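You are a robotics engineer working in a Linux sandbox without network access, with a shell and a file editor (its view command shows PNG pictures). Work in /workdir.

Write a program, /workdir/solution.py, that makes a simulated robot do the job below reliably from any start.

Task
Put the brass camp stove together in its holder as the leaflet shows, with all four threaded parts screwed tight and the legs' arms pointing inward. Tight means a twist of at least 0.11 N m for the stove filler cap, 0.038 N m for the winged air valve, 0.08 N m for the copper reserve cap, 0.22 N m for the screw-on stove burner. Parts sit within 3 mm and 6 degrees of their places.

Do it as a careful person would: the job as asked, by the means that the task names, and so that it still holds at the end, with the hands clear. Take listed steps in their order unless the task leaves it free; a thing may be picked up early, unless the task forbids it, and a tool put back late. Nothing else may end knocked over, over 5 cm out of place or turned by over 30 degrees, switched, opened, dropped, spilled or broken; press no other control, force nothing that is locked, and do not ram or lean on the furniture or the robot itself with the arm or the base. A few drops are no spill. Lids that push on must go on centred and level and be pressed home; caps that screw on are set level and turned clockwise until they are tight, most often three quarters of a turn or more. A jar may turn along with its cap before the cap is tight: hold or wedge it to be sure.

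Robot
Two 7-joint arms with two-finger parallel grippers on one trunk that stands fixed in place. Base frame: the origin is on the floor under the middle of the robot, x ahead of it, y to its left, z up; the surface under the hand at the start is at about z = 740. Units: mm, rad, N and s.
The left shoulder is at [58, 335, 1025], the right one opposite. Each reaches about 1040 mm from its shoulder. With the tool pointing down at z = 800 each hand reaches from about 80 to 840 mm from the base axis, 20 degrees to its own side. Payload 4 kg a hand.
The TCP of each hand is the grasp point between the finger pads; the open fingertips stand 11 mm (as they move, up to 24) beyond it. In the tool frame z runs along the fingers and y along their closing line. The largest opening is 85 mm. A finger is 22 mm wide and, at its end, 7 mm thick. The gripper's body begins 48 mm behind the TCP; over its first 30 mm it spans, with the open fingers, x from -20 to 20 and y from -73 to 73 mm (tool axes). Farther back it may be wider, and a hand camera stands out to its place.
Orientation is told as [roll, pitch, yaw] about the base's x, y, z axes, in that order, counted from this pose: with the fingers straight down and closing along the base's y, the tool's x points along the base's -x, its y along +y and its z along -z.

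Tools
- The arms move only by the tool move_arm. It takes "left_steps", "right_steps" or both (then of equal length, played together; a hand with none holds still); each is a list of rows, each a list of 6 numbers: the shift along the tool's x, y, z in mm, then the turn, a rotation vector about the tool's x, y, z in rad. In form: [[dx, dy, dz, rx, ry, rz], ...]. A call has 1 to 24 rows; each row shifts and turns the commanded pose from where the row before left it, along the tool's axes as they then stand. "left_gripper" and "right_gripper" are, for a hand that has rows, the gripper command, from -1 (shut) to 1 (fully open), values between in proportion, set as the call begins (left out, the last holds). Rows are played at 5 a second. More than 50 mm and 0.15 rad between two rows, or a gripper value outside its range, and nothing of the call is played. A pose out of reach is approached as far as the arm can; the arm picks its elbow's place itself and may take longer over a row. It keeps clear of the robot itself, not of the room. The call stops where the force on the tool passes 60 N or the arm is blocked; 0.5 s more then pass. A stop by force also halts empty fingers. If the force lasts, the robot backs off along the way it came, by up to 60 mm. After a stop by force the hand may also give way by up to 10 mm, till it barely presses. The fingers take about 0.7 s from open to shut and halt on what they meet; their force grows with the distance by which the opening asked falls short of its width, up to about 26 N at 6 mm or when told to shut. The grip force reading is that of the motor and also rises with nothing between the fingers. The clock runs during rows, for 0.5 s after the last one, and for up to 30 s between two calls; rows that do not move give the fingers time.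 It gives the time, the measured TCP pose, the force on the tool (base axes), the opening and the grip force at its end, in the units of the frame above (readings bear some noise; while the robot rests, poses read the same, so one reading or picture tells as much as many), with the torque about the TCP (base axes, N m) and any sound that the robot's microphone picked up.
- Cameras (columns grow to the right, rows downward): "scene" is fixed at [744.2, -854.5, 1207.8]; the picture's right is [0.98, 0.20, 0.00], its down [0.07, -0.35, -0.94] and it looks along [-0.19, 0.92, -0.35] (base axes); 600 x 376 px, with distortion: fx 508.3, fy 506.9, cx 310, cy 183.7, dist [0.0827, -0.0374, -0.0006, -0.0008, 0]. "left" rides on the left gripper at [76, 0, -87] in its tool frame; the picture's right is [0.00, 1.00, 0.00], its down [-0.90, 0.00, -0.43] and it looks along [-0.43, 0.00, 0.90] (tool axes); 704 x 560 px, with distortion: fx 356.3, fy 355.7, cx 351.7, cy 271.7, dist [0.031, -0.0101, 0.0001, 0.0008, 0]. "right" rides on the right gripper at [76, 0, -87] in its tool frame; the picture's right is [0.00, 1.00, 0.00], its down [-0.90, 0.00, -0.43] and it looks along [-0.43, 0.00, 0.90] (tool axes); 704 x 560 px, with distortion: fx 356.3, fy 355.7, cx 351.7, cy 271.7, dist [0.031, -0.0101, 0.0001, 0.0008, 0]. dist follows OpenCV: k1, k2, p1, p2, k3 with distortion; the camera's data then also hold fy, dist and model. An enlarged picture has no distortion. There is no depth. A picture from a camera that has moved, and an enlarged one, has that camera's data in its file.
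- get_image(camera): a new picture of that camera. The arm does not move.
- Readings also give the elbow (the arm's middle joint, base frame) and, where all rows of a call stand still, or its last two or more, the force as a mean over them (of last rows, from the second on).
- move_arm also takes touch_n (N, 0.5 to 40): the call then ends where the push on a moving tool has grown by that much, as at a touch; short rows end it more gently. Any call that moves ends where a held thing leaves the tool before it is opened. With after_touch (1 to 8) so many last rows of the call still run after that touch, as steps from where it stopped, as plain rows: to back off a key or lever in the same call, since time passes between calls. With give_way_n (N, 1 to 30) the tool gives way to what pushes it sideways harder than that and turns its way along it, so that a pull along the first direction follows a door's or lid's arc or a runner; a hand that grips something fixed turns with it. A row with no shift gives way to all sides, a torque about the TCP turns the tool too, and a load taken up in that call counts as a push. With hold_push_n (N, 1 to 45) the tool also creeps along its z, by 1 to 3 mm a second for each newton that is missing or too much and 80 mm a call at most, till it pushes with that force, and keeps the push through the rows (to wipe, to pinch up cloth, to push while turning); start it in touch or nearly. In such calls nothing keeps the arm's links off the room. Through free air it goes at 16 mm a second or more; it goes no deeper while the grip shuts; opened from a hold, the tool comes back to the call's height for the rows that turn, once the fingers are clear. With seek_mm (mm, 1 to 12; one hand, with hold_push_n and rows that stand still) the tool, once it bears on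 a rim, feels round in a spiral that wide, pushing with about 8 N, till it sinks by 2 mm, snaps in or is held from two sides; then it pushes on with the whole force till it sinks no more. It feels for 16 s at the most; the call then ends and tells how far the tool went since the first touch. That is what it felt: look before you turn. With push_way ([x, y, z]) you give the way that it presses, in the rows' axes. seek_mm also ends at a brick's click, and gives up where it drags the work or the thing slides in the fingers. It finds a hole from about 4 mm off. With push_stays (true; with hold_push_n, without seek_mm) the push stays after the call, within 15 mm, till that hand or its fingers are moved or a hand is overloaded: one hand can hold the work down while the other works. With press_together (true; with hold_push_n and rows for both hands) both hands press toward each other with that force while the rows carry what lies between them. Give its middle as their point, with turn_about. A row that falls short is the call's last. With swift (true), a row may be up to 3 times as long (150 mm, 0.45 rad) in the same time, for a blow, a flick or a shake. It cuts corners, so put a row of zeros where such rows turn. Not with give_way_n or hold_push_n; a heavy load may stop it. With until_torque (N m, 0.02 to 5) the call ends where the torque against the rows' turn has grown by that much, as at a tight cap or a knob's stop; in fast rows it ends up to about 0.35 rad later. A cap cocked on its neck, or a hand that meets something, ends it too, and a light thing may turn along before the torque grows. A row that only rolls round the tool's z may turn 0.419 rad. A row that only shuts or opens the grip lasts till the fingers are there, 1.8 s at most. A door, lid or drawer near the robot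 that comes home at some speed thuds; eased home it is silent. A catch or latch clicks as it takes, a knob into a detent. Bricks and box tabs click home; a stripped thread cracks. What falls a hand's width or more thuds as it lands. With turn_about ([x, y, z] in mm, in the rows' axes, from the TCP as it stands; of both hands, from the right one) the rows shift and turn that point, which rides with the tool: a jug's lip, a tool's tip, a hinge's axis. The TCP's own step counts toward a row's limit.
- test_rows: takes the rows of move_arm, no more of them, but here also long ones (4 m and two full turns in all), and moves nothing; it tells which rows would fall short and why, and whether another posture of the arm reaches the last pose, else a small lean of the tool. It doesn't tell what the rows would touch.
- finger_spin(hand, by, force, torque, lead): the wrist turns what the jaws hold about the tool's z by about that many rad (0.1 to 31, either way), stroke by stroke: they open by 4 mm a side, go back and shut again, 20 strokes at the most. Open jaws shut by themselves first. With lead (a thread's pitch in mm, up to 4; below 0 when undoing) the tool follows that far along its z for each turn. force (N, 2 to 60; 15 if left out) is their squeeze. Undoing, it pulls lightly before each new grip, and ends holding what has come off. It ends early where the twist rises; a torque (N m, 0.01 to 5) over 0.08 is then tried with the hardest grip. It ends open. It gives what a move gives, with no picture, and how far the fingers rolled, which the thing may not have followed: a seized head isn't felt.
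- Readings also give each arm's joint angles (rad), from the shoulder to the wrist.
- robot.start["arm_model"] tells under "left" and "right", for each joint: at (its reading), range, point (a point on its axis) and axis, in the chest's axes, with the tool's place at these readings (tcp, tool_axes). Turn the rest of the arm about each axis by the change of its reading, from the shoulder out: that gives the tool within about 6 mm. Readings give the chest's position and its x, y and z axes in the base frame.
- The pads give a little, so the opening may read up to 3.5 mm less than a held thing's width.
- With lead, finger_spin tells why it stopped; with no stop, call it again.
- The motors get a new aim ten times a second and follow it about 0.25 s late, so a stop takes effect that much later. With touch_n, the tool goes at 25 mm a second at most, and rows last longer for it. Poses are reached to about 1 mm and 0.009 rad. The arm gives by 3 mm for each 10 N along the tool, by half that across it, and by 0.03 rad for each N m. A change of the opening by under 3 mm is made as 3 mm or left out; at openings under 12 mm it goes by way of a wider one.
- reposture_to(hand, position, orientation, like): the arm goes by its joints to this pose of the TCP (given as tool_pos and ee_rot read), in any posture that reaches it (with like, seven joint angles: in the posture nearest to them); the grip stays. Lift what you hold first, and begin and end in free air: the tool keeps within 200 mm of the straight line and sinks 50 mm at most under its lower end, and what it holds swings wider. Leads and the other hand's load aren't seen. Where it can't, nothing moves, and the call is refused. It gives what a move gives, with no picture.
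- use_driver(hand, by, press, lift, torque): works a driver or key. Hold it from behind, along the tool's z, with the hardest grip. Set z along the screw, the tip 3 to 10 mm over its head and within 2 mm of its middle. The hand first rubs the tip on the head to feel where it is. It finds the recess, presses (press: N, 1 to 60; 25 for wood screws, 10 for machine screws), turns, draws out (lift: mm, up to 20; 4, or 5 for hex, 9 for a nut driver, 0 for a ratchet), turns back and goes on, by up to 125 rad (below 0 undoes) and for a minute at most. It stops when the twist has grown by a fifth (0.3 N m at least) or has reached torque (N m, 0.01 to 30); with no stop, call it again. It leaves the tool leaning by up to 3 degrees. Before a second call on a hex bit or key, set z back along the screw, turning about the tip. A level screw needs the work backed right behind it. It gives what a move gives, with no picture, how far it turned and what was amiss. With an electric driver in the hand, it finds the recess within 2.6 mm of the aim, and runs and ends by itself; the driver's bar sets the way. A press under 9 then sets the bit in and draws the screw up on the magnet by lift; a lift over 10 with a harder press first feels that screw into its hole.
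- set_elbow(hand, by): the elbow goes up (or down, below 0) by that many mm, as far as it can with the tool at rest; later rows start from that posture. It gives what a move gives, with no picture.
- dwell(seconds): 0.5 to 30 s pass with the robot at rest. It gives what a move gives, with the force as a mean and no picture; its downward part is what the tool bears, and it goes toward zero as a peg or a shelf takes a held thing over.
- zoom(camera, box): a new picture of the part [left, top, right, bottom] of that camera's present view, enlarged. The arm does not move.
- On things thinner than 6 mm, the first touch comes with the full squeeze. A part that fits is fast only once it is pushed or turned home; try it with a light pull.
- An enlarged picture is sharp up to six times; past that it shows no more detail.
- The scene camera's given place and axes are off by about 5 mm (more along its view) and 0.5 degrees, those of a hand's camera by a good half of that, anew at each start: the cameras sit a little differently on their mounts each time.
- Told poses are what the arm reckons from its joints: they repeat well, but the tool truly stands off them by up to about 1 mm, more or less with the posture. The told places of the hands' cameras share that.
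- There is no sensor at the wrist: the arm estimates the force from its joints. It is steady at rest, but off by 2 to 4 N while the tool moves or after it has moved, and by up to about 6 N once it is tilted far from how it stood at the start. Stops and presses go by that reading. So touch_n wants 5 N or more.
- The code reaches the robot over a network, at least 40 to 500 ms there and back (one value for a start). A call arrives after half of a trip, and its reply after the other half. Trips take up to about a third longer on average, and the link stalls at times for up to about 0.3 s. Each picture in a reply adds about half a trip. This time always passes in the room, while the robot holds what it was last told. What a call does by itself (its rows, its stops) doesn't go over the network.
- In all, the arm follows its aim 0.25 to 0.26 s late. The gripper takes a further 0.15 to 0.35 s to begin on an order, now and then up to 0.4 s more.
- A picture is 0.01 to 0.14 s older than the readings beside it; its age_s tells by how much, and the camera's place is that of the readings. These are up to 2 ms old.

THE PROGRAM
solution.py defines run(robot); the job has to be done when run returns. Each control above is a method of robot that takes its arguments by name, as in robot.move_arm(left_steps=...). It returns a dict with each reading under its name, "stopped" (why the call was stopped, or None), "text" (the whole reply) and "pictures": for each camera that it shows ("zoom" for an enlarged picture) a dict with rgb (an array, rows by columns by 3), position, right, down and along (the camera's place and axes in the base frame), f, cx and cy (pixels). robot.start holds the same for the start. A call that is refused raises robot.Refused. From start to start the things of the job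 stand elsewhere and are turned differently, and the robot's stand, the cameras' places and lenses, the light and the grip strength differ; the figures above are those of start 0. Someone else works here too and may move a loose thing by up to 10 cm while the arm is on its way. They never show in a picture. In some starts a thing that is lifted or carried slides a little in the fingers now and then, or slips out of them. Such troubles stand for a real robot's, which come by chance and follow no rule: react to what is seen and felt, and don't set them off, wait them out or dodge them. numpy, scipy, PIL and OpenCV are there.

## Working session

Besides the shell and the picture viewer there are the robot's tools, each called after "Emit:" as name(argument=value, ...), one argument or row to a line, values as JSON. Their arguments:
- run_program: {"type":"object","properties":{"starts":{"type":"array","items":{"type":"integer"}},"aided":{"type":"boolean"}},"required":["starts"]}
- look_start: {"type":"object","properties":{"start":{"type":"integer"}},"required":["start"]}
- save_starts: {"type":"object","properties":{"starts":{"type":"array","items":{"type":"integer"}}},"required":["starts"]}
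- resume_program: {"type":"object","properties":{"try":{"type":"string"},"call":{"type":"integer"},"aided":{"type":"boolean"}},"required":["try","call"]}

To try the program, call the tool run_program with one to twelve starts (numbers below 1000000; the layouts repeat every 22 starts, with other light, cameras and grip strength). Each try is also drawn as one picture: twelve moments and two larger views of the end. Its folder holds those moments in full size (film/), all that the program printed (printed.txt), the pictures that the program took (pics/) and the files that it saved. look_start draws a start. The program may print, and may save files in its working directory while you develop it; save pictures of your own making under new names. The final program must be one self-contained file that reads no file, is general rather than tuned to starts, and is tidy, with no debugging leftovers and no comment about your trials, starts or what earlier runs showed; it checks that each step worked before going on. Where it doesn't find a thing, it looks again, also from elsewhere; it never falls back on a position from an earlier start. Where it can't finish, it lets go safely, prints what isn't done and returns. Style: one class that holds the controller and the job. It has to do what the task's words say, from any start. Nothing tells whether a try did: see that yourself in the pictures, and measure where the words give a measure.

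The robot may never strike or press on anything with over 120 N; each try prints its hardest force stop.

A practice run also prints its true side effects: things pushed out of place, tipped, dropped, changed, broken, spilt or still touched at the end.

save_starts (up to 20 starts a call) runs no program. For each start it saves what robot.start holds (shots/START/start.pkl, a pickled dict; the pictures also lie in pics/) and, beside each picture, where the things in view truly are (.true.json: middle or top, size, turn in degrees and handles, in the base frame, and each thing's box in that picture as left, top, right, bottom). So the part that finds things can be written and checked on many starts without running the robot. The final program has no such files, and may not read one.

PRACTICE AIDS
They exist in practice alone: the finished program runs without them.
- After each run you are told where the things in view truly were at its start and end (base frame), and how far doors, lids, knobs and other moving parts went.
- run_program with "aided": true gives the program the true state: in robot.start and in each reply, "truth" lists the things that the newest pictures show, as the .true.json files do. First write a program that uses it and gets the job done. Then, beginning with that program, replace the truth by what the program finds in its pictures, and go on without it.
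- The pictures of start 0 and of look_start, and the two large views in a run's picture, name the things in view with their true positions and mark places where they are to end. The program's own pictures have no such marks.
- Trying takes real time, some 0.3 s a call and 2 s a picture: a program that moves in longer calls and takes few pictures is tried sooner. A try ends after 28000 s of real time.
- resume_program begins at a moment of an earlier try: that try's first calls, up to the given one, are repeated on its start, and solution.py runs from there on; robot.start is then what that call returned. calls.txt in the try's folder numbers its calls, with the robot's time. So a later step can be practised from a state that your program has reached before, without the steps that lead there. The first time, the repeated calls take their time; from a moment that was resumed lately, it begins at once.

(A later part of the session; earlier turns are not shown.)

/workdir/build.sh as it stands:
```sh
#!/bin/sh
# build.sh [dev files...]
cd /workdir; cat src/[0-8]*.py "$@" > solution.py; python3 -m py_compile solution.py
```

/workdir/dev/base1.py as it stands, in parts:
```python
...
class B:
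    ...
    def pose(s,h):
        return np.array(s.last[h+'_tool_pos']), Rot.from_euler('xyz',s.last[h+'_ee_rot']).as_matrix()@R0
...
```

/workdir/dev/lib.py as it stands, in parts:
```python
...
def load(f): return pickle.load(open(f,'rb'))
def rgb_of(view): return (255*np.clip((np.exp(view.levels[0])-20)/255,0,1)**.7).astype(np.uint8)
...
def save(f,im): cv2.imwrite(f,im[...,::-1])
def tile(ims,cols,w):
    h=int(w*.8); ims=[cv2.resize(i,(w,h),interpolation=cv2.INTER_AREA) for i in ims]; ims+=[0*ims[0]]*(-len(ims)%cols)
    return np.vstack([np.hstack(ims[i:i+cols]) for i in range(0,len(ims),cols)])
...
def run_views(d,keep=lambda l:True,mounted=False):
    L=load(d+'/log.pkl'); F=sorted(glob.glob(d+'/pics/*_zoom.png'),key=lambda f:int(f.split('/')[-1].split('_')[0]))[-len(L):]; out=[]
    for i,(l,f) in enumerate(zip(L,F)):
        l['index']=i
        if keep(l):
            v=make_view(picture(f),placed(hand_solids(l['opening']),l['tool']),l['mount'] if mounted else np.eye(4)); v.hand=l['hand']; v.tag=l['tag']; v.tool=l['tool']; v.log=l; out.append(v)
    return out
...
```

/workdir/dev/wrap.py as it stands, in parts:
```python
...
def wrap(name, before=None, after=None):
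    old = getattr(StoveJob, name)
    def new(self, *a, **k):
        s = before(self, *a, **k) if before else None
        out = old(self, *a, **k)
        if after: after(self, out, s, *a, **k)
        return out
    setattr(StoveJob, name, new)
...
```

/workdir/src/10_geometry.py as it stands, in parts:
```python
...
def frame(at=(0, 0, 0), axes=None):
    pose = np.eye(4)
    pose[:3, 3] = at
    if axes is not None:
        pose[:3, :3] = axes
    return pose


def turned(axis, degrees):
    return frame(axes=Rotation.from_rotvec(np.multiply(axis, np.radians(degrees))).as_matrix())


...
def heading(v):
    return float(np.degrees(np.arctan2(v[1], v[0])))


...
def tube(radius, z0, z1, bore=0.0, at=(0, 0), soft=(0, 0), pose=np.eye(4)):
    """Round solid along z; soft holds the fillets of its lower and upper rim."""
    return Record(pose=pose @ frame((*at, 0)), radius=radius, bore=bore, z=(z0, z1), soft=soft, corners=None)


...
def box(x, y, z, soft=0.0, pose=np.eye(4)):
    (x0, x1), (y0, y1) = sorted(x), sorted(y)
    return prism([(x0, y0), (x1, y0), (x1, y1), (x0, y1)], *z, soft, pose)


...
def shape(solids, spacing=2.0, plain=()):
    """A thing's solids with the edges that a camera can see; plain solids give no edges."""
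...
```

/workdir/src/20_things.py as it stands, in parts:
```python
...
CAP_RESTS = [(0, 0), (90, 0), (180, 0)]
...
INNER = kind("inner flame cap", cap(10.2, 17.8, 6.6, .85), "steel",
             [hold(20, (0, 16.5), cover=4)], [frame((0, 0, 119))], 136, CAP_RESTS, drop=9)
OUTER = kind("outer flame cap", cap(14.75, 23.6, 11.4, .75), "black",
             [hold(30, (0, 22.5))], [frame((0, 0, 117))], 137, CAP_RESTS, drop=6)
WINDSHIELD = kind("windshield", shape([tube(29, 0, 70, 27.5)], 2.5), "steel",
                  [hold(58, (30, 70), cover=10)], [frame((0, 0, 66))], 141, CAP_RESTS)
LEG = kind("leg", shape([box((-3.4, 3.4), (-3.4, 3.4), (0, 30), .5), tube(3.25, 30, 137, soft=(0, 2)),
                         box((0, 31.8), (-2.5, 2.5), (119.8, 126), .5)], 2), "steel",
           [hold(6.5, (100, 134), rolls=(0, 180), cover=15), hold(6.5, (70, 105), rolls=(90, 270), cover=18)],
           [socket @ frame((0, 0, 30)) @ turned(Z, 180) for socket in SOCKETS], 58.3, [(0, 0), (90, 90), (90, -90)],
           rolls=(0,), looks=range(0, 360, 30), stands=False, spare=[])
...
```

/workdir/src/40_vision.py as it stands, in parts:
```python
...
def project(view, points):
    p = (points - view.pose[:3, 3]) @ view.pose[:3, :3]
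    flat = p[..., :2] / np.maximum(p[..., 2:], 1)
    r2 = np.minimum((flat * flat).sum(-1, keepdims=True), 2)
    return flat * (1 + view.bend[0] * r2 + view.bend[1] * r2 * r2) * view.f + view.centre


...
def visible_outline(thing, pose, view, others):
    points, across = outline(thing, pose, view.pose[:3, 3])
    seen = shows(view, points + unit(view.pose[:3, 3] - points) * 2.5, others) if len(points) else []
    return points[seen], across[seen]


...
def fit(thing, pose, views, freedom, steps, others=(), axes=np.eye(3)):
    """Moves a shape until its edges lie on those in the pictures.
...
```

```bash
cd /workdir; cat dev/wrap.py dev/aided.py dev/resume.py dev/lib.py; cut -c1-200 runs/018_start10/printed.txt | head -60; ls runs
```

```text
# ================= development only
import re, pickle, time, traceback, base64, zlib
np.set_printoptions(precision=1, suppress=True, linewidth=200)
LOG = []; STATES = {}; RESUME = None; VERBOSE = False
NAMES = {'stove filler cap': FILLER, 'copper reserve cap': RESERVE, 'winged air valve': VALVE, 'spirit cup': CUP,
         'screw-on stove burner': BURNER, 'inner flame cap': INNER, 'black outer flame cap': OUTER,
         'stove windshield': WINDSHIELD, 'stove leg': LEG, 'iron pot ring': RING}
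CALLS = [0]; TAG = ['']; T0 = time.time()
def wrap(name, before=None, after=None):
    old = getattr(StoveJob, name)
    def new(self, *a, **k):
        s = before(self, *a, **k) if before else None
        out = old(self, *a, **k)
        if after: after(self, out, s, *a, **k)
        return out
    setattr(StoveJob, name, new)
def rv(a, b): return np.degrees(turn_between(a, b))
def say(self, *a): print(f"{CALLS[0]:4d} {self.reply['t']:5.0f}", *a, flush=True)
def _count(self, *a, **k): CALLS[0] += 1
def _called(self, out, s, control, **a):
    h = self.hand; opts = {k: v for k, v in a.items() if not k.endswith('steps') and k not in ('box', 'camera', 'push_way')}
    extra = [l for l in self.reply['text'].split('\n') if any(w in l for w in ('sound', 'felt', 'rolled', 'went', 'crack', 'thud', 'heard'))]
    if out or extra or VERBOSE or 'hold_push_n' in a or 'until_torque' in a or a.get('touch_n') == 5:
        say(self, '  ', *[f'{k[:5]}={v}' for k, v in opts.items()], self.tool()[:3, 3], 'F', np.array(self.reply[h + '_wrist_force']), 'Mz', self.reply[h + '_moment'][2], 'gap', self.opening(), re.sub(r'stopped in row (\d+) \(\w+ hand\): (.{0,24}).*', r'r\1 \2', out or ''), *[x[-40:] for x in extra])
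wrap('call', _count, _called)
def _snapped(self, v, s, box):
    LOG.append(dict(tag=TAG[0], call=CALLS[0], hand=self.hand, tool=self.tool(), opening=self.opening(), mount=self.mounts[self.hand], offset=self.offsets[self.hand], white=self.whites[self.hand], body=self.body,
                    held=self.held and (self.held.kind.name, self.held.in_hand), parts=[p.pose for p in self.parts], truth=self.reply.get('truth')))
wrap('snap', None, _snapped)
def state(self):
    return dict(hand=self.hand, mounts=dict(self.mounts), offsets=dict(self.offsets), whites=dict(self.whites), body=self.body, fixtures=[vars(s) for s in self.fixtures], marks=list(self.marks),
                lenses={h: dict(f=l['f'], cx=l['cx'], cy=l['cy'], rgb=np.zeros((*l['rgb'].shape[:2], 0))) for h, l in self.lenses.items()},
                held=[i for i, p in enumerate(self.parts) if p is self.held], parts=[{k: v for k, v in vars(p).items() if k != 'kind'} for p in self.parts])
def _inspect(self, part, *a, **k):
    STATES[CALLS[0]] = state(self); TAG[0] = part.kind.name; flush()
    say(self, '==', part.kind.name, f'real {time.time() - T0:.0f}')
def _inspected(self, pose, s, part, *a, **k):
    if pose is None: return say(self, ' not found')
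    old = part.pose; part.pose = pose; m = np.array(self.misfit(part)); part.pose = old
    say(self, ' found', self.hand[0], pose[:3, 3], f'tilt {angle(pose[:3, 2], Z):.1f}', *(['in body', (np.linalg.inv(self.body) @ pose)[:3, 3], 'misfit', m] if m[0] < 15 else []), LASTFIT)
wrap('inspect', _inspect, _inspected)
LASTFIT = []
_closest = closest_fit
def closest_fit(kind, pose, views, others):
    f = _closest(kind, pose, views, others); LASTFIT[:] = [len(views), round(f.score, 2), round(f.share, 2), round(float(f.tint), 2)]; return f
def _planned(self, p, s, *a):
    G = np.linalg.inv(p.place) @ p.end
    say(self, f" plan {p.hand[0]} {'seat' if p.goal.final else p.place[:3, 3]} cost {p.cost:.0f} w {p.width:.0f} gap {p.gap} lean {angle(-p.tool[:3, 2], Z):.0f}/{angle(-p.end[:3, 2], Z):.0f} tip {apply(G, [0, 0, fingertip(p.width)])} {time.time() - s:.0f}s")
wrap('plan', lambda *a: time.time(), _planned)
wrap('reach_for', lambda self, part, *a: part.pose, lambda self, t, s, part, *a: say(self, ' reach: part moved', (part.pose - s)[:3, 3], 'err', (self.tool() - t)[:3, 3]))
wrap('pick', None, lambda self, o, s, part, m: say(self, ' picked', self.opening()))
wrap('refit_held', lambda self, v: self.held.in_hand, lambda self, f, s, v: say(self, ' held', (self.held.in_hand - s)[:3, 3], np.degrees(Rotation.from_matrix(self.held.in_hand[:3, :3] @ s[:3, :3].T).as_rotvec()), f'{f.share:.2f} {f.count}'))
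wrap('refit_body', lambda self, v: self.body, lambda self, f, s, v: say(self, ' body', (self.body - s)[:3, 3], f'{rv(s, self.body)[2]:.1f} {f.share:.2f} {f.count}'))
wrap('let_go', lambda self, o: self.held and say(self, ' let go at', (np.linalg.inv(self.body) @ self.tool() @ self.held.in_hand)[:3, 3]))
MZ = []
wrap('twist', None, lambda self, o, s, *a, **k: MZ.append(self.reply[self.hand + '_moment'][2]))
wrap('feels_tight', lambda *a: MZ.clear(), lambda self, o, s, *a: say(self, ' tight?', o, MZ[-8:], len(MZ), self.opening()))
wrap('unwind', lambda self: say(self, 'UNWIND', self.reply['stopped'], self.reply[self.hand + '_joint angles']))
def flush():
    pickle.dump(LOG, open('log.pkl', 'wb')); pickle.dump(STATES, open('states.pkl', 'wb'))
def restore(robot):
    call, S = pickle.loads(zlib.decompress(base64.b64decode(RESUME))); CALLS[0] = call
    robot.start['pictures'] = {**robot.start.get('pictures', {}), **S['lenses']}
    job = StoveJob(robot); job.still = False
    for k, v in S.items():
        if k not in ('parts', 'held', 'fixtures'): setattr(job, k, v)
    job.fixtures = [Record(**s) for s in S['fixtures']]
    for p, d in zip(job.parts, S['parts']): vars(p).update(d)
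    return job
def true_survey(job, robot):
    T = []
    for t in robot.start['truth']:
        if 'yaw' in t and not any(t['name'] == u['name'] and np.linalg.norm(np.subtract(t['centre'], u['centre'])) < 10 for u in T): T.append(t)
    for t in T:
        c = np.array(t['centre']); P = frame((*c[:2], TABLE)) @ turned(Z, t['yaw'])
        k = {'stove leaflet': LEAFLET, 'stove frame board': FRAME_BOARD, 'stove burner board': BURNER_BOARD}.get(t['name'])
        if t['name'] == 'brass stove body': job.body = P @ frame((-6.1, -6.75, 9)); job.fixtures += placed(HOLDER.solids, job.body)
        elif k:
            job.fixtures += placed(k.solids, P)
            if k is not LEAFLET: job.marks += list(apply(P, k.points))
        elif t['name'] in NAMES:
            k = NAMES[t['name']]; p = next(p for p in job.parts if p.kind is k and p.pose is None)
            p.pose = frame(c) @ turned(Z, t['yaw']) @ frame((-14.5 * (k is LEG), 0, 0) - k.shape.middle); job.marks.append(c)
    job.marks += list(apply(job.body, HOLDER.points))
    TAG[0] = 'cal'; bodies = {}
    for h in ('right', 'left'):
        bodies[h] = job.calibrate(h)
        ring = apply(bodies[h], [(r * np.cos(a), r * np.sin(a), -9) for r in (130, 160, 190) for a in np.arange(0, 6.28, .1)])
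        job.travel(attitude(0, 0, (job.body[0, 3] - 80, job.body[1, 3] + 40 * SIDES[h], 1050))); v = job.look(job.body[:3, 3], 200)
        job.whites[h] = greyest(colours(v, ring, 2)[shows(v, ring, placed(BODY.solids[:1], job.body))])
        print(h, bodies[h][:3, 3], job.mounts[h][:3, 3], rv(np.eye(4), job.mounts[h]), job.whites[h])
    job.body = bodies['left']; job.offsets['right'] = (bodies['left'] - bodies['right'])[:3, 3]
def run(robot):
    try:
        if RESUME: job = restore(robot)
        else: job = StoveJob(robot); true_survey(job, robot)
        for i, part in enumerate(job.parts):
            if i >= UNTIL: break
            if not part.done: job.mount(part)
        STATES[CALLS[0]] = state(job)
    except Exception:
        traceback.print_exc()
    flush(); print('calls', CALLS[0], 'real', round(time.time() - T0), 'sim', job.reply['t'])
UNTIL = 12
"""resume.py RUN CALL [extra python]: writes dev/r.py with the state embedded."""
import sys,pickle,zlib,base64
S=pickle.load(open(f'/workdir/runs/{sys.argv[1]}/states.pkl','rb')); c=int(sys.argv[2])
open('/workdir/dev/r.py','w').write(f"RESUME = {base64.b64encode(zlib.compress(pickle.dumps((c,S[c])))).decode()!r}\n"+'\n'.join(sys.argv[3:])+'\n')
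import glob,pickle,json,sys,time
for _f in sorted(glob.glob('/workdir/src/[0-8]*.py')): exec(compile(open(_f).read(),_f,'exec'))
np.set_printoptions(precision=2,suppress=True,linewidth=170)
def load(f): return pickle.load(open(f,'rb'))
def rgb_of(view): return (255*np.clip((np.exp(view.levels[0])-20)/255,0,1)**.7).astype(np.uint8)
def draw(view,P,col=(0,255,255),im=None):
    if im is None: im=rgb_of(view).copy()
    for u,v in project(view,P):
        if abs(u)<3000 and abs(v)<3000: cv2.circle(im,(int(u*16),int(v*16)),12,col,-1,cv2.LINE_AA,4)
    return im
def save(f,im): cv2.imwrite(f,im[...,::-1])
def tile(ims,cols,w):
    h=int(w*.8); ims=[cv2.resize(i,(w,h),interpolation=cv2.INTER_AREA) for i in ims]; ims+=[0*ims[0]]*(-len(ims)%cols)
    return np.vstack([np.hstack(ims[i:i+cols]) for i in range(0,len(ims),cols)])
def truths(s):
    T=[]
    for c in ['scene','left','right']:
        for t in json.load(open(f'/workdir/shots/{s}/pics/000_{c}.true.json'))['things']:
            if not any(t['name']==u['name'] and t['centre']==u['centre'] for u in T): T.append(t)
    return T
NAMES = {'stove filler cap': FILLER, 'copper reserve cap': RESERVE, 'winged air valve': VALVE, 'spirit cup': CUP,
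         'screw-on stove burner': BURNER, 'inner flame cap': INNER, 'black outer flame cap': OUTER,
         'stove windshield': WINDSHIELD, 'stove leg': LEG, 'iron pot ring': RING}
RUNS={s:f'/workdir/runs/011_start{s}' for s in (1,5,7,11,13,14,15,16)}; RUNS[0]='/workdir/runs/010_start0'
def picture(f):
    j=json.load(open(f[:-4]+'.json')); j={k:(np.array(v) if isinstance(v,list) else v) for k,v in j.items()}
    j['rgb']=cv2.imread(f)[...,::-1].copy(); return j
def run_views(d,keep=lambda l:True,mounted=False):
    L=load(d+'/log.pkl'); F=sorted(glob.glob(d+'/pics/*_zoom.png'),key=lambda f:int(f.split('/')[-1].split('_')[0]))[-len(L):]; out=[]
    for i,(l,f) in enumerate(zip(L,F)):
        l['index']=i
        if keep(l):
            v=make_view(picture(f),placed(hand_solids(l['opening']),l['tool']),l['mount'] if mounted else np.eye(4)); v.hand=l['hand']; v.tag=l['tag']; v.tool=l['tool']; v.log=l; out.append(v)
    return out
def start_views(d):
    return [make_view(picture(f'{d}/pics/000_{c}.png')) for c in ('scene','left','right')]
CAL=load('/workdir/dev/cal.pkl')
def calibrated(s,keep):
    V=run_views(RUNS[s],keep)
    for v in V: v.pose=v.told@CAL[s][1][v.hand]
    return V
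def true_fixtures(s):
    out=placed(BODY.solids+HOLDER.solids,CAL[s][0])
    for t in load(RUNS[s]+'/truth.pkl'):
        P=frame((*t['centre'][:2],TABLE))@turned(Z,t['yaw']); k={'stove leaflet':LEAFLET,'stove frame board':FRAME_BOARD,'stove burner board':BURNER_BOARD}.get(t['name'])
        if k: out+=placed(k.solids,P)
    return out
def whiten(V,body):
    ring=apply(body,[(r*np.cos(a),r*np.sin(a),-9) for r in (130,160,190) for a in np.arange(0,6.28,.1)])
    for h in set(v.hand for v in V):
        W=[v for v in V if v.hand==h]
        for v in W: v.white=np.zeros(3)
        w=greyest(np.vstack([colours(v,ring,2)[shows(v,ring,placed(BODY.solids[:1],body))] for v in W]))
        for v in W: v.white=w
 602   966 == inner flame cap real 463
 608   972  found r [ 743.  -166.1  740.3] tilt 2.4 [2, 0.57, 0.62, 0.96]
 608   972  plan r seat cost 15 w 20 gap 6 lean 2/0 tip [-3.   0.   9.3] 2s
 614   983  reach: part moved [ 0.1 -0.5  0.1] err [ 0.2 -0.1  0. ]
 616   985  picked 20.5
 619   989  held [-0.  -0.1  0.7] [-0.2 -1.2 -0. ] 0.72 137
 619   989  body [ 0.2 -0.1 -0.3] -0.6 0.71 274
 624   996    touch=5 [568.4  56.1 904.2] F [1.1 1.1 2.7] Mz 0.14 gap 20.5 r12 the force on the tool ch
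 625  1013    hold_=8 seek_=3 [565.5  53.1 903.8] F [ 5.9  4.8 10.3] Mz 0.14 gap 20.5  ince the first touch: [-2.8, -3.1, -0.2]
 625  1013  let go at [  0.7  -3.7 120.8]
 627  1016 == inner flame cap real 529
 633  1021  found r [566.7  55.4 869.8] tilt 2.0 in body [  1.1   0.2 121.1] misfit [1.3 2.1 2.  0. ] [2, 0.71, 0.77, 0.9]
 633  1021 == outer flame cap real 534
 640  1037  found l [746.2  78.1 741. ] tilt 0.6 [2, 0.76, 0.83, 0.83]
 640  1037  plan l seat cost 17 w 30 gap 6 lean 1/0 tip [ 6.   0.  10.2] 2s
 641  1040 UNWIND None [3.065, -1.395, 1.653, 0.579, 1.145, 1.531, -0.48]
 652  1068  reach: part moved [ 0.1 -0.3  0.6] err [ 0.   1.5 -0.3]
 654  1071  picked 28.8
 657  1076  held [-0.4 -0.7  0.2] [-0.  -0.9 -0. ] 0.80 176
 657  1076  body [ 0.5 -1.2  0.4] 0.7 0.75 233
 662  1083    touch=5 [560.6  57.6 904. ] F [-1.3  1.7  1. ] Mz -0.01 gap 28.8 r13 the force on the tool ch
 663  1100    hold_=8 seek_=3 [560.4  57.  903.8] F [1.3 5.  6.9] Mz -0.02 gap 28.8  ince the first touch: [-0.2, -0.7, -0.2]
 663  1100  let go at [  0.7   0.  120.9]
 665  1103 == outer flame cap real 634
 671  1111  found l [566.5  54.  870.4] tilt 0.9 in body [  0.8  -0.5 121.3] misfit [0.8 4.3 0.9 0. ] [2, 0.66, 0.73, 0.72]
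 671  1111  plan l seat cost 12 w 30 gap 6 lean 1/0 tip [-0.   0.   8.2] 1s
 679  1120  reach: part moved [-0.2  0.1  0.4] err [ 0.4 -0.4 -0.3]
 681  1122  picked 29.2
 684  1124  held [ 0.3 -0.4  0.2] [ 0.  -0.2 -0. ] 0.72 198
 684  1124  body [ 0.1 -0.1  0.1] 0.0 0.64 227
 688  1130    touch=5 [566.1  53.7 902.7] F [-1.2  1.5  1.9] Mz -0.11 gap 29.2 r13 the force on the tool ch
 689  1147    hold_=8 seek_=3 [567.   53.8 902.2] F [-5.3  4.6  9. ] Mz -0.13 gap 29.2   since the first touch: [0.8, 0.3, -0.5]
 689  1147  let go at [  0.2   0.4 120.7]
 691  1150 == outer flame cap real 700
 697  1156  found l [566.8  55.4 870.7] tilt 1.1 in body [ -0.2   0.7 121.5] misfit [0.5 4.5 1.1 0. ] [2, 0.66, 0.72, 0.71]
 697  1156  plan l seat cost 13 w 30 gap 6 lean 1/0 tip [-0.  -0.   8.2] 1s
 705  1166  reach: part moved [ 0.2 -0.  -0.1] err [-0.4  0.5  0.8]
 707  1169  picked 29.2
 710  1171  held [-0.2 -0.4  0. ] [-0.3 -0.4 -0. ] 0.67 199
 710  1171  body [ 0.1  0.  -0.1] 0.1 0.70 234
 715  1177    touch=5 [566.3  54.7 903.4] F [-1.2  1.4  2.1] Mz -0.18 gap 29.2 r13 the force on the tool ch
 716  1194    hold_=8 seek_=3 [566.1  54.  903.2] F [1.3 5.4 7.5] Mz 0.05 gap 29.2  ince the first touch: [-0.2, -0.7, -0.3]
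 716  1194  let go at [  0.3   0.3 121.2]
 718  1197 == outer flame cap real 762
 724  1205  found l [566.6  54.4 871.1] tilt 0.6 in body [  0.3  -0.2 122. ] misfit [0.4 5.  0.6 0. ] [2, 0.68, 0.75, 0.75]
 724  1205  plan l seat cost 12 w 30 gap 6 lean 1/0 tip [0.  0.  8.2] 1s
 732  1214  reach: part moved [-0.3 -0.1  0. ] err [-0.1 -0.1  1.1]
 734  1217  picked 29.5
 737  1219  held [ 0.4 -0.4  0.5] [ 0.  -0.5  0. ] 0.79 199
 737  1219  body [0.1 0.7 0.4] 0.1 0.57 307
 742  1225    touch=5 [567.3  53.8 903.6] F [-1.1  1.7  2.8] Mz -0.12 gap 29.5 r12 the force on the tool ch
 743  1243    hold_=8 seek_=3 [565.3  54.4 903. ] F [ 0.3 -1.5  9.1] Mz -0.05 gap 29.2  since the first touch: [-2.2, 0.2, -0.7]
 743  1243  let go at [ -0.6  -1.7 120.4]
 745  1245 == outer flame cap real 823
 751  1252  found l [565.2  55.  870.6] tilt 1.1 in body [ -0.7  -1.4 121.1] misfit [1.7 4.1 1.1 0. ] [2, 0.7, 0.78, 0.73]
 751  1252  plan l seat cost 13 w 30 gap 6 lean 1/0 tip [ 0.  -0.   8.2] 1s
 759  1262  reach: part moved [0.6 0.  0.5] err [ 0.2 -0.3  0.1]
 761  1265  picked 29.2
 764  1267  held [-0.5 -0.5  0.9] [-0.2 -0.8 -0. ] 0.75 195
 764  1267  body [ 0.1 -0.7 -0.4] -0.1 0.71 219
002_start0
004_start0
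005_start0
006_start0
007_start0
008_start10
009_start10
010_start0
010_start13
011_start1
011_start11
011_start13
011_start14
011_start15
011_start16
011_start5
011_start7
012_start10
013_start10
014_start10
015_start10
016_start10
017_start10
018_start10
```

```bash
cd /workdir; cut -c1-200 runs/018_start10/printed.txt | tail -32; ls runs/018_start10 | head -30; ls runs/018_start10/pics | tail -5; cat shots/10/pics/000_scene.true.json | python3 -c "
import json,sys
for t in json.load(sys.stdin)['things']: print({k:v for k,v in t.items() if k!='box'})"
```

```text
1011  1713 == windshield real 1473
1017  1719  found l [376.  151.2 752. ] tilt 0.3 [2, 0.66, 0.71, 0.9]
1017  1719  plan l seat cost 13 w 58 gap 6 lean 0/0 tip [-0. -0. 44.] 1s
1026  1732  reach: part moved [-0.4  0.3  0.8] err [-0.1 -0.6 -0. ]
1028  1735  picked 57.2
1031  1740  held [ 0.4 -1.  -0.2] [ 0.2  0.  -0. ] 0.77 218
1031  1740  body [ 0.1  0.2 -0. ] -0.0 0.68 210
1036  1748    touch=5 [565.1  55.7 879.5] F [-1.   1.8  1.5] Mz -0.07 gap 57.2 r21 the force on the tool ch
1036  1748  let go at [-0.9  1.1 67.2]
1038  1751 == windshield real 1507
1044  1756  found l [565.4  55.5 815.4] tilt 0.4 in body [-0.9  0.1 66.2] misfit [1.  0.2 0.4 0. ] [2, 0.68, 0.74, 0.67]
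1044  1756 == leg real 1511
1054  1777  found l [290.3 128.5 750.3] tilt 1.4 [3, 0.31, 0.32, 0.91]
1054  1777  plan l seat cost 14 w 6 gap 6 lean 1/0 tip [ -0.   0. 100.] 2s
leg: the leg is no longer where it was
Traceback (most recent call last):
  File "solution.py", line 1497, in run
    if not part.done: job.mount(part)
                      ~~~~~~~~~^^^^^^
  File "solution.py", line 1388, in mount
    self.pick(part, move)
    ~~~~~~~~~^^^^^^^^^^^^
  File "solution.py", line 1411, in new
    out = old(self, *a, **k)
  File "solution.py", line 1236, in pick
    tool = self.reach_for(part, move.tool, move.width + 2 * move.gap)
  File "solution.py", line 1411, in new
    out = old(self, *a, **k)
  File "solution.py", line 1222, in reach_for
    raise RuntimeError(f"the {kind.name} is no longer where it was")
RuntimeError: the leg is no longer where it was
calls 1058 real 1543 sim 1788.7
calls.txt
film
film.png
log.pkl
pics
printed.txt
solution.py
states.pkl
979_zoom.png
982_zoom.json
982_zoom.png
989_zoom.json
989_zoom.png
{'name': 'spirit cup', 'centre': [418.0, 14.0, 746.0], 'size': [48.0, 48.0, 12.0], 'yaw': -132.0, 'tilt': 0, 'foot_top_z': [740.0, 752.0]}
{'name': 'inner flame cap', 'centre': [742.0, -165.0, 749.0], 'size': [20.0, 20.0, 18.0], 'yaw': -37.0, 'tilt': 0, 'foot_top_z': [740.0, 758.0]}
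{'name': 'black outer flame cap', 'centre': [746.0, 78.0, 752.0], 'size': [30.0, 30.0, 24.0], 'yaw': -117.0, 'tilt': 0, 'foot_top_z': [740.0, 764.0]}
{'name': 'stove windshield', 'centre': [375.0, 152.0, 787.0], 'size': [58.0, 57.0, 70.0], 'yaw': 33.0, 'tilt': 0, 'foot_top_z': [752.0, 822.0]}
{'name': 'stove leg', 'centre': [292.0, 133.0, 820.0], 'size': [36.0, 7.0, 137.0], 'yaw': -135.0, 'tilt': 2, 'foot_top_z': [751.0, 889.0]}
{'name': 'stove leg', 'centre': [327.0, 97.0, 820.0], 'size': [36.0, 7.0, 137.0], 'yaw': -135.0, 'tilt': 2, 'foot_top_z': [751.0, 889.0]}
{'name': 'stove leg', 'centre': [362.0, 62.0, 820.0], 'size': [36.0, 7.0, 137.0], 'yaw': -135.0, 'tilt': 2, 'foot_top_z': [751.0, 889.0]}
{'name': 'iron pot ring', 'centre': [461.0, 230.0, 768.0], 'size': [127.0, 127.0, 13.0], 'yaw': -45.0, 'tilt': 0, 'foot_top_z': [762.0, 775.0]}
{'name': 'stove filler cap', 'centre': [426.0, -74.0, 751.0], 'size': [26.0, 26.0, 22.0], 'yaw': 126.0, 'tilt': 0, 'foot_top_z': [740.0, 762.0]}
{'name': 'winged air valve', 'centre': [491.0, -79.0, 746.0], 'size': [25.0, 13.0, 21.0], 'yaw': -107.0, 'tilt': 114, 'foot_top_z': [736.0, 756.0]}
{'name': 'copper reserve cap', 'centre': [633.0, -142.0, 761.0], 'size': [23.0, 23.0, 18.0], 'yaw': -35.0, 'tilt': 0, 'foot_top_z': [752.0, 770.0]}
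{'name': 'screw-on stove burner', 'centre': [502.0, -138.0, 757.0], 'size': [38.0, 38.0, 54.0], 'yaw': 96.0, 'tilt': 71, 'foot_top_z': [725.0, 790.0]}
{'name': 'stove frame board', 'centre': [397.0, 166.0, 756.0], 'size': [160.0, 330.0, 32.0], 'yaw': -45.0, 'tilt': 0, 'foot_top_z': [740.0, 772.0]}
{'name': 'brass stove body', 'centre': [575.0, 57.0, 796.0], 'size': [153.0, 142.0, 94.0], 'yaw': -45.0, 'tilt': 0, 'foot_top_z': [749.0, 843.0]}
{'name': 'stove leaflet', 'centre': [777.0, 296.0, 873.0], 'size': [420.0, 193.0, 265.0], 'yaw': -41.0, 'tilt': 0, 'foot_top_z': [740.0, 1005.0]}
{'name': 'stove burner board', 'centre': [679.0, -99.0, 751.0], 'size': [150.0, 270.0, 23.0], 'yaw': -45.0, 'tilt': 0, 'foot_top_z': [740.0, 763.0]}
```

View /workdir/start0/pics/000_scene.png

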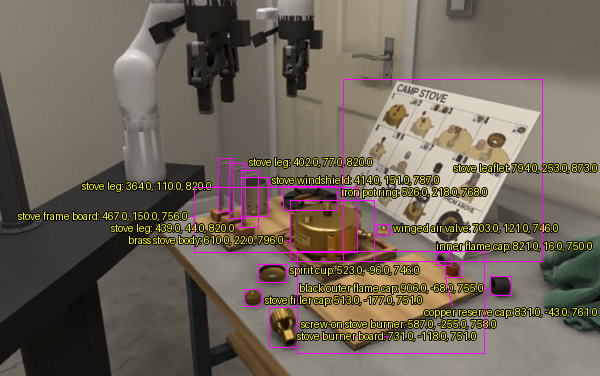

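```bash
cd /workdir; cat > /tmp/l1.py <<'E'
exec(open('/workdir/dev/lib.py').read())
V=run_views('runs/018_start10',lambda l:l['tag']=='leg',True)
print(len(V))
P=frame((290.3,128.5,750.3))
ims=[rgb_of(v) for v in V]
save('/tmp/a.png',tile(ims,2,640))
for v in V: print(v.pose[:3,3], v.size, v.f)
E
python3 /tmp/l1.py
```

```text
4
[ 439.05   84.25 1046.91] [704 563] [805.4 805.4]
[ 343.21  291.39 1043.65] [704 563] [806.2 806.2]
[ 175.94   48.15 1042.28] [704 563] [811.2 811.2]
[ 226.57   70.81 1014.07] [704 563] [721.3 721.3]
```

View /tmp/a.png

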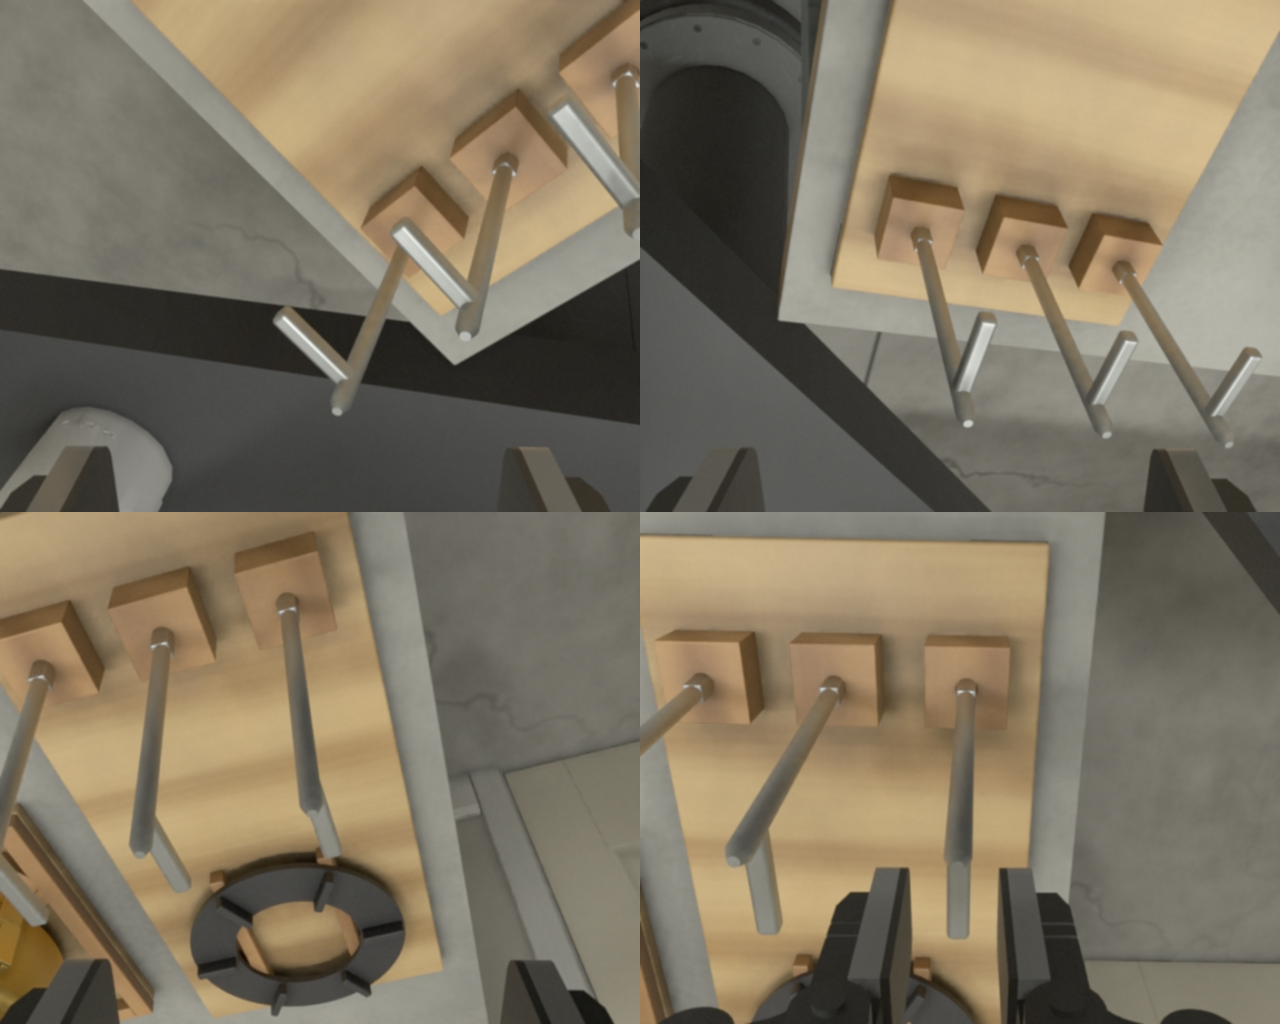

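```bash
cd /workdir; cat > /tmp/l1.py <<'E'
exec(open('/workdir/dev/lib.py').read())
V=run_views('runs/018_start10',lambda l:l['tag']=='leg',True)
S=load('runs/018_start10/states.pkl')[1044]
fx=[Record(**s) for s in S['fixtures']]
ims=[]
for c in [(292,133),(327,97)][:1]:
    P=frame((*c,751.5))@turned(Z,45)@frame((-14.5,0,0))
    f=fit(LEG.shape,P,V,(5,5,3,3,3,6),(2,1.5,1,.7,.5,.4,.3),fx)
    print(f.pose[:3,3],f.pose[:3,2],heading(f.pose[:3,0]),f.share,f.count)
    for v in V:
        p,a=visible_outline(LEG.shape,f.pose,v,fx)
        uv=project(v,p); lo=np.maximum(uv.min(0)-25,0).astype(int); 
        im=rgb_of(v)[lo[1]:lo[1]+330,lo[0]:lo[0]+200]; im=np.pad(im,((0,330-im.shape[0]),(0,200-im.shape[1]),(0,0)))
        im=cv2.resize(im,None,fx=2.5,fy=2.5,interpolation=cv2.INTER_CUBIC)
        for u in (uv-lo+.5)*2.5-.5: cv2.circle(im,(int(u[0]*16),int(u[1]*16)),14,(0,255,255),-1,cv2.LINE_AA,4)
        ims.append(im)
save('/tmp/a.png',np.hstack(ims))
E
python3 /tmp/l1.py
```

```text
[280.55 121.25 751.13] [0.02 0.02 1.  ] 44.49869541111911 0.4406376281278433 855
```

View /tmp/a.png

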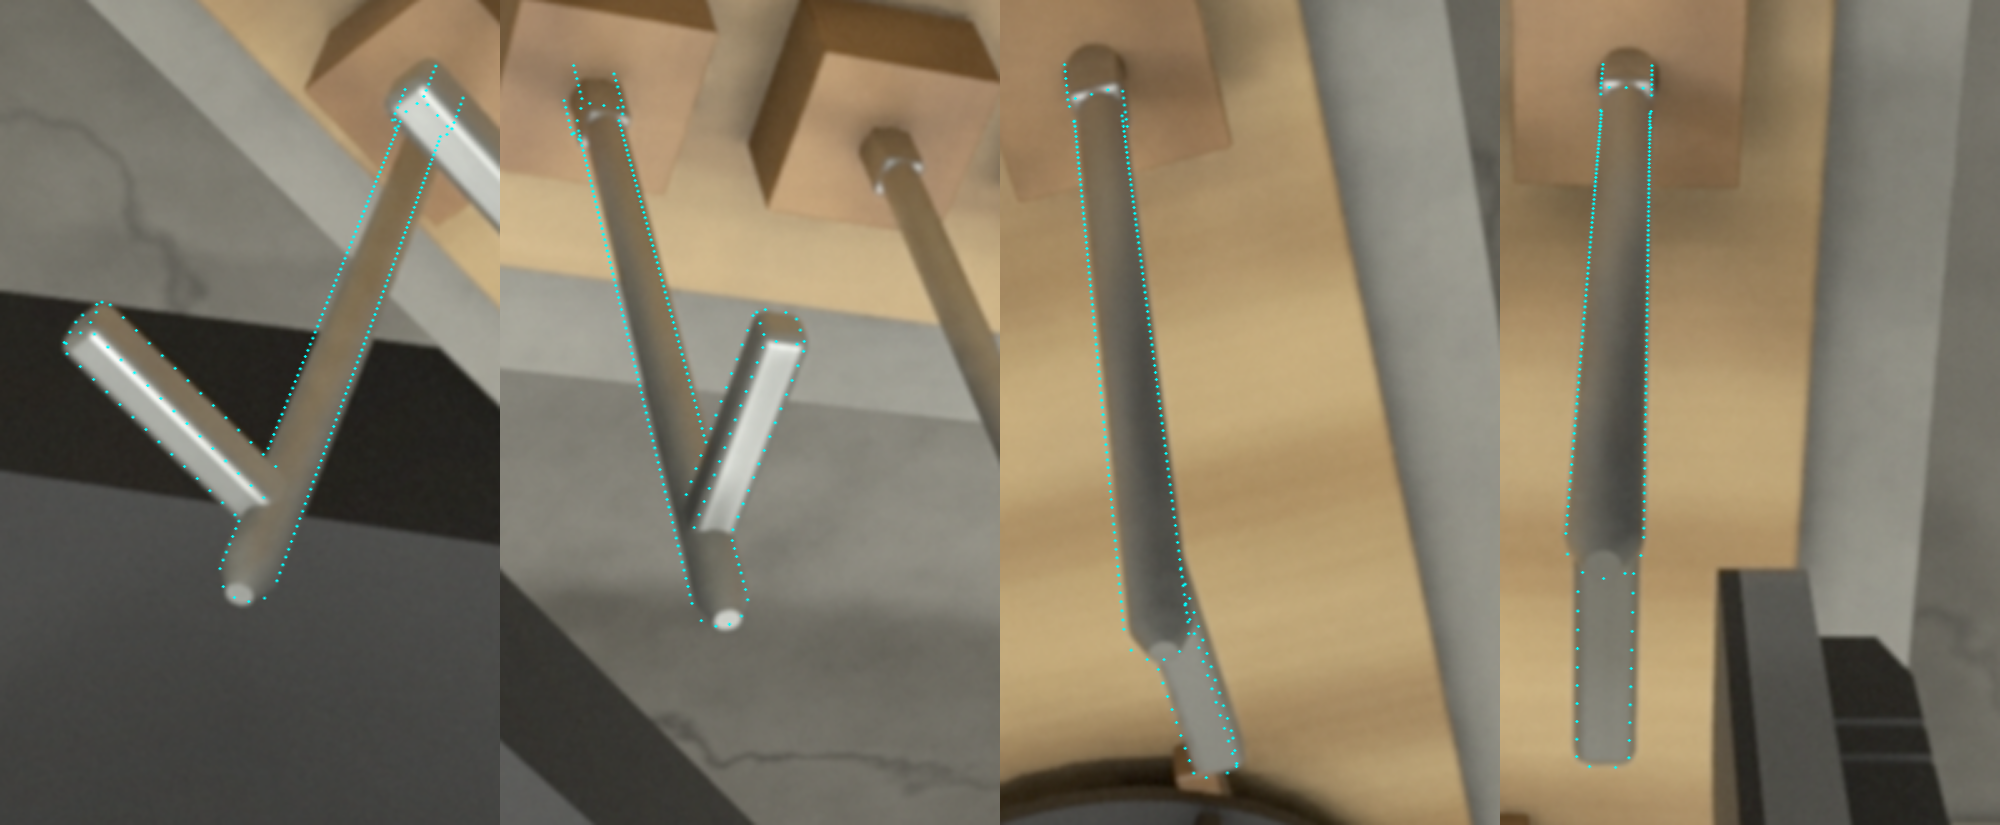

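```bash
cd /workdir; python3 - <<'E'
import re
p='src/20_things.py'; s=open(p).read()
s=s.replace("[frame((0, 0, 119))], 136, CAP_RESTS, drop=9)","[frame((0, 0, 120.8))], 136, CAP_RESTS, drop=6)")
s=s.replace("[frame((0, 0, 117))], 137, CAP_RESTS, drop=6)","[frame((0, 0, 120.8))], 139, CAP_RESTS, drop=4)")
s=s.replace("[frame((0, 0, 66))], 141, CAP_RESTS)","[frame((0, 0, 66.2))], 145, CAP_RESTS)")
s=s.replace("box((-3.4, 3.4), (-3.4, 3.4), (0, 30), .5), tube(3.25, 30, 137, soft=(0, 2))","box((-3.5, 3.5), (-3.5, 3.5), (0, 30), 1), tube(3.25, 30, 137, soft=(0, 3))")
s=s.replace("box((0, 31.8), (-2.5, 2.5), (119.8, 126), .5)","box((0, 32), (-2.7, 2.7), (119.8, 126), .7)")
open(p,'w').write(s)
p='dev/wrap.py'; s=open(p).read()
s=s.replace("vars(p).update(d)\n","vars(p).update({k: v for k, v in d.items() if k != 'seat'})\n    if 'FIX' in globals(): FIX(job)\n")
open(p,'w').write(s)
p='dev/aided.py'; s=open(p).read()
s=s.replace("turned(Z, t['yaw']) @ frame((-14.5","turned(Z, t['yaw'] + 180 * (k is LEG)) @ frame((-14.5")
open(p,'w').write(s)
E
python3 dev/resume.py 018_start10 1044 'def FIX(job):
    for p, c in zip(job.parts[8:11], [(292,133),(327,97),(362,62)]): p.pose = frame((*c,751.5))@turned(Z,45)@frame((-14.5,0,0))'
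./build.sh dev/wrap.py dev/aided.py dev/r.py
```

```text
(no output)
```

Emit:
resume_program(
  try="018_start10",
  call=1044,
  aided=true,
)

```text
start 10: the program ran to its end; ended at 2666 s after 524 calls; force stops 0; side effects: none; picture: runs/019_start10/film.png
truly, at the start (base frame, mm): spirit cup middle [418.0, 14.0, 746.0], turned -132.0 degrees; inner flame cap middle [742.0, -165.0, 749.0], turned -37.0 degrees; black outer flame cap middle [746.0, 78.0, 752.0], turned -117.0 degrees; stove windshield middle [375.0, 152.0, 787.0], turned 33.0 degrees; stove leg middle [292.0, 133.0, 820.0], turned -135.0 degrees; stove leg middle [327.0, 97.0, 820.0], turned -135.0 degrees; stove leg middle [362.0, 62.0, 820.0], turned -135.0 degrees; iron pot ring middle [461.0, 230.0, 768.0], turned -45.0 degrees; stove filler cap middle [426.0, -74.0, 751.0], turned 126.0 degrees; winged air valve middle [491.0, -79.0, 746.0], turned -107.0 degrees; copper reserve cap middle [633.0, -142.0, 761.0], turned -35.0 degrees; screw-on stove burner middle [502.0, -138.0, 757.0], turned 96.0 degrees; stove frame board middle [397.0, 166.0, 756.0], turned -45.0 degrees; brass stove body middle [575.0, 57.0, 796.0], turned -45.0 degrees; stove leaflet middle [777.0, 296.0, 873.0], turned -41.0 degrees; stove burner board middle [679.0, -99.0, 751.0], turned -45.0 degrees
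truly, at the end (base frame, mm): spirit cup middle [541.0, 74.0, 837.0], turned -7.0 degrees; black outer flame cap middle [547.0, 74.0, 886.0], turned -84.0 degrees; stove windshield middle [544.0, 73.0, 854.0], turned 130.0 degrees; stove leg middle [575.0, 121.0, 853.0], turned 57.0 degrees; stove leg middle [513.0, 72.0, 858.0], turned -127.0 degrees; stove leg middle [362.0, 62.0, 820.0], turned -135.0 degrees; iron pot ring middle [461.0, 230.0, 768.0], turned -45.0 degrees; stove filler cap middle [517.0, 36.0, 834.0], turned 58.0 degrees; winged air valve middle [518.0, 36.0, 849.0], turned -64.0 degrees; copper reserve cap middle [520.0, 114.0, 830.0], turned 31.0 degrees; screw-on stove burner middle [544.0, 74.0, 861.0], turned 13.0 degrees; brass stove body middle [547.0, 77.0, 799.0], turned -33.0 degrees; stove burner board middle [679.0, -99.0, 751.0], turned -45.0 degrees; stove frame board middle [397.0, 166.0, 756.0], turned -45.0 degrees; stove leaflet middle [777.0, 296.0, 873.0], turned -41.0 degrees
 72.  907. ] F [-1.5  1.9  1.4] Mz -0.1 gap 6.5 r3 it sank and bears again, ince the first touch: [-1.2, -0.3, -7.4]
1497  2535  let go at [-61.3 -35.3  34.2]
1499  2538 == leg real 2073
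1505  2544  found l [494.5  73.2 784.1] tilt 1.9 in body [-63.5 -38.6  34.7] misfit [1.4 4.7 1.9 1.1] [2, 0.65, 0.69, 0.81]
1505  2544  plan l seat cost 13 w 6 gap 6 lean 2/0 tip [  0.  -0. 100.] 0s
1511  2552  reach: part moved [ 2.2  0.9 -0. ] err [ 0.1  0.3 -0.1]
1513  2555  picked 6.5
1516  2557  held [ 1.9 -0.  -1. ] [-0.4  1.6  0.4] 0.68 166
1516  2557  body [-0.1 -0.1 -0.1] 0.1 0.73 136
1521  2564    touch=5 [500.5  72.8 908.3] F [-0.5  0.3  2.2] Mz -0.18 gap 6.5 r16 the force on the tool ch
1522  2582    hold_=8 seek_=3 [498.4  76.  908.3] F [-2.4 -3.7  8.7] Mz -0.03 gap 6.5  since the first touch: [-2.0, 3.3, -0.2]
1522  2582  let go at [-64.2 -35.3  35.6]
1524  2584 == leg real 2149
1530  2591  found l [494.6  73.8 780.9] tilt 2.1 in body [-64.  -38.   31.6] misfit [ 1.   1.6  2.1 11.2] [2, 0.56, 0.6, 0.76]
1530  2591  plan l seat cost 13 w 6 gap 6 lean 2/0 tip [ -0.  -0. 100.] 0s
1538  2600  reach: part moved [1.4 0.7 0.1] err [ 0.7  0.6 -0.8]
1540  2603  picked 6.5
1543  2605  held [ 5.1 -0.9 -1.6] [ 0.4  4.1 -1.9] 0.31 168
1543  2605  body [0. 0. 0.] -0.0 0.15 127
1548  2609    touch=5 [500.   73.6 937.3] F [-1.   2.2 -0.4] Mz 0.01 gap 6.5 r3 the force on the tool ch
1549  2626    hold_=8 seek_=3 [502.8  73.9 937.1] F [-3.3  2.2 -0.5] Mz -0.01 gap 6.5   since the first touch: [2.6, 0.0, -0.1]
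1549  2626  let go at [-60.8 -32.8  65. ]
1551  2628 == leg real 2199
1560  2644  found l [475.   82.2 819.4] tilt 38.6 [3, 0.3, 0.31, 0.8]
1560  2644  plan r seat cost 32 w 6 gap 6 lean 34/5 tip [-1.1 -0.  94.8] 1s
leg: the fingers met something on the way to the leg
Traceback (most recent call last):
  File "solution.py", line 1498, in run
    if not part.done: job.mount(part)
                      ~~~~~~~~~^^^^^^
  File "solution.py", line 1388, in mount
    self.pick(part, move)
    ~~~~~~~~~^^^^^^^^^^^^
  File "solution.py", line 1411, in new
    out = old(self, *a, **k)
  File "solution.py", line 1236, in pick
    tool = self.reach_for(part, move.tool, move.width + 2 * move.gap)
  File "solution.py", line 1411, in new
    out = old(self, *a, **k)
  File "solution.py", line 1228, in reach_for
    raise RuntimeError(f"the fingers met something on the way to the {kind.name}")
RuntimeError: the fingers met something on the way to the leg
calls 1568 real 2241 sim 2666.3
```

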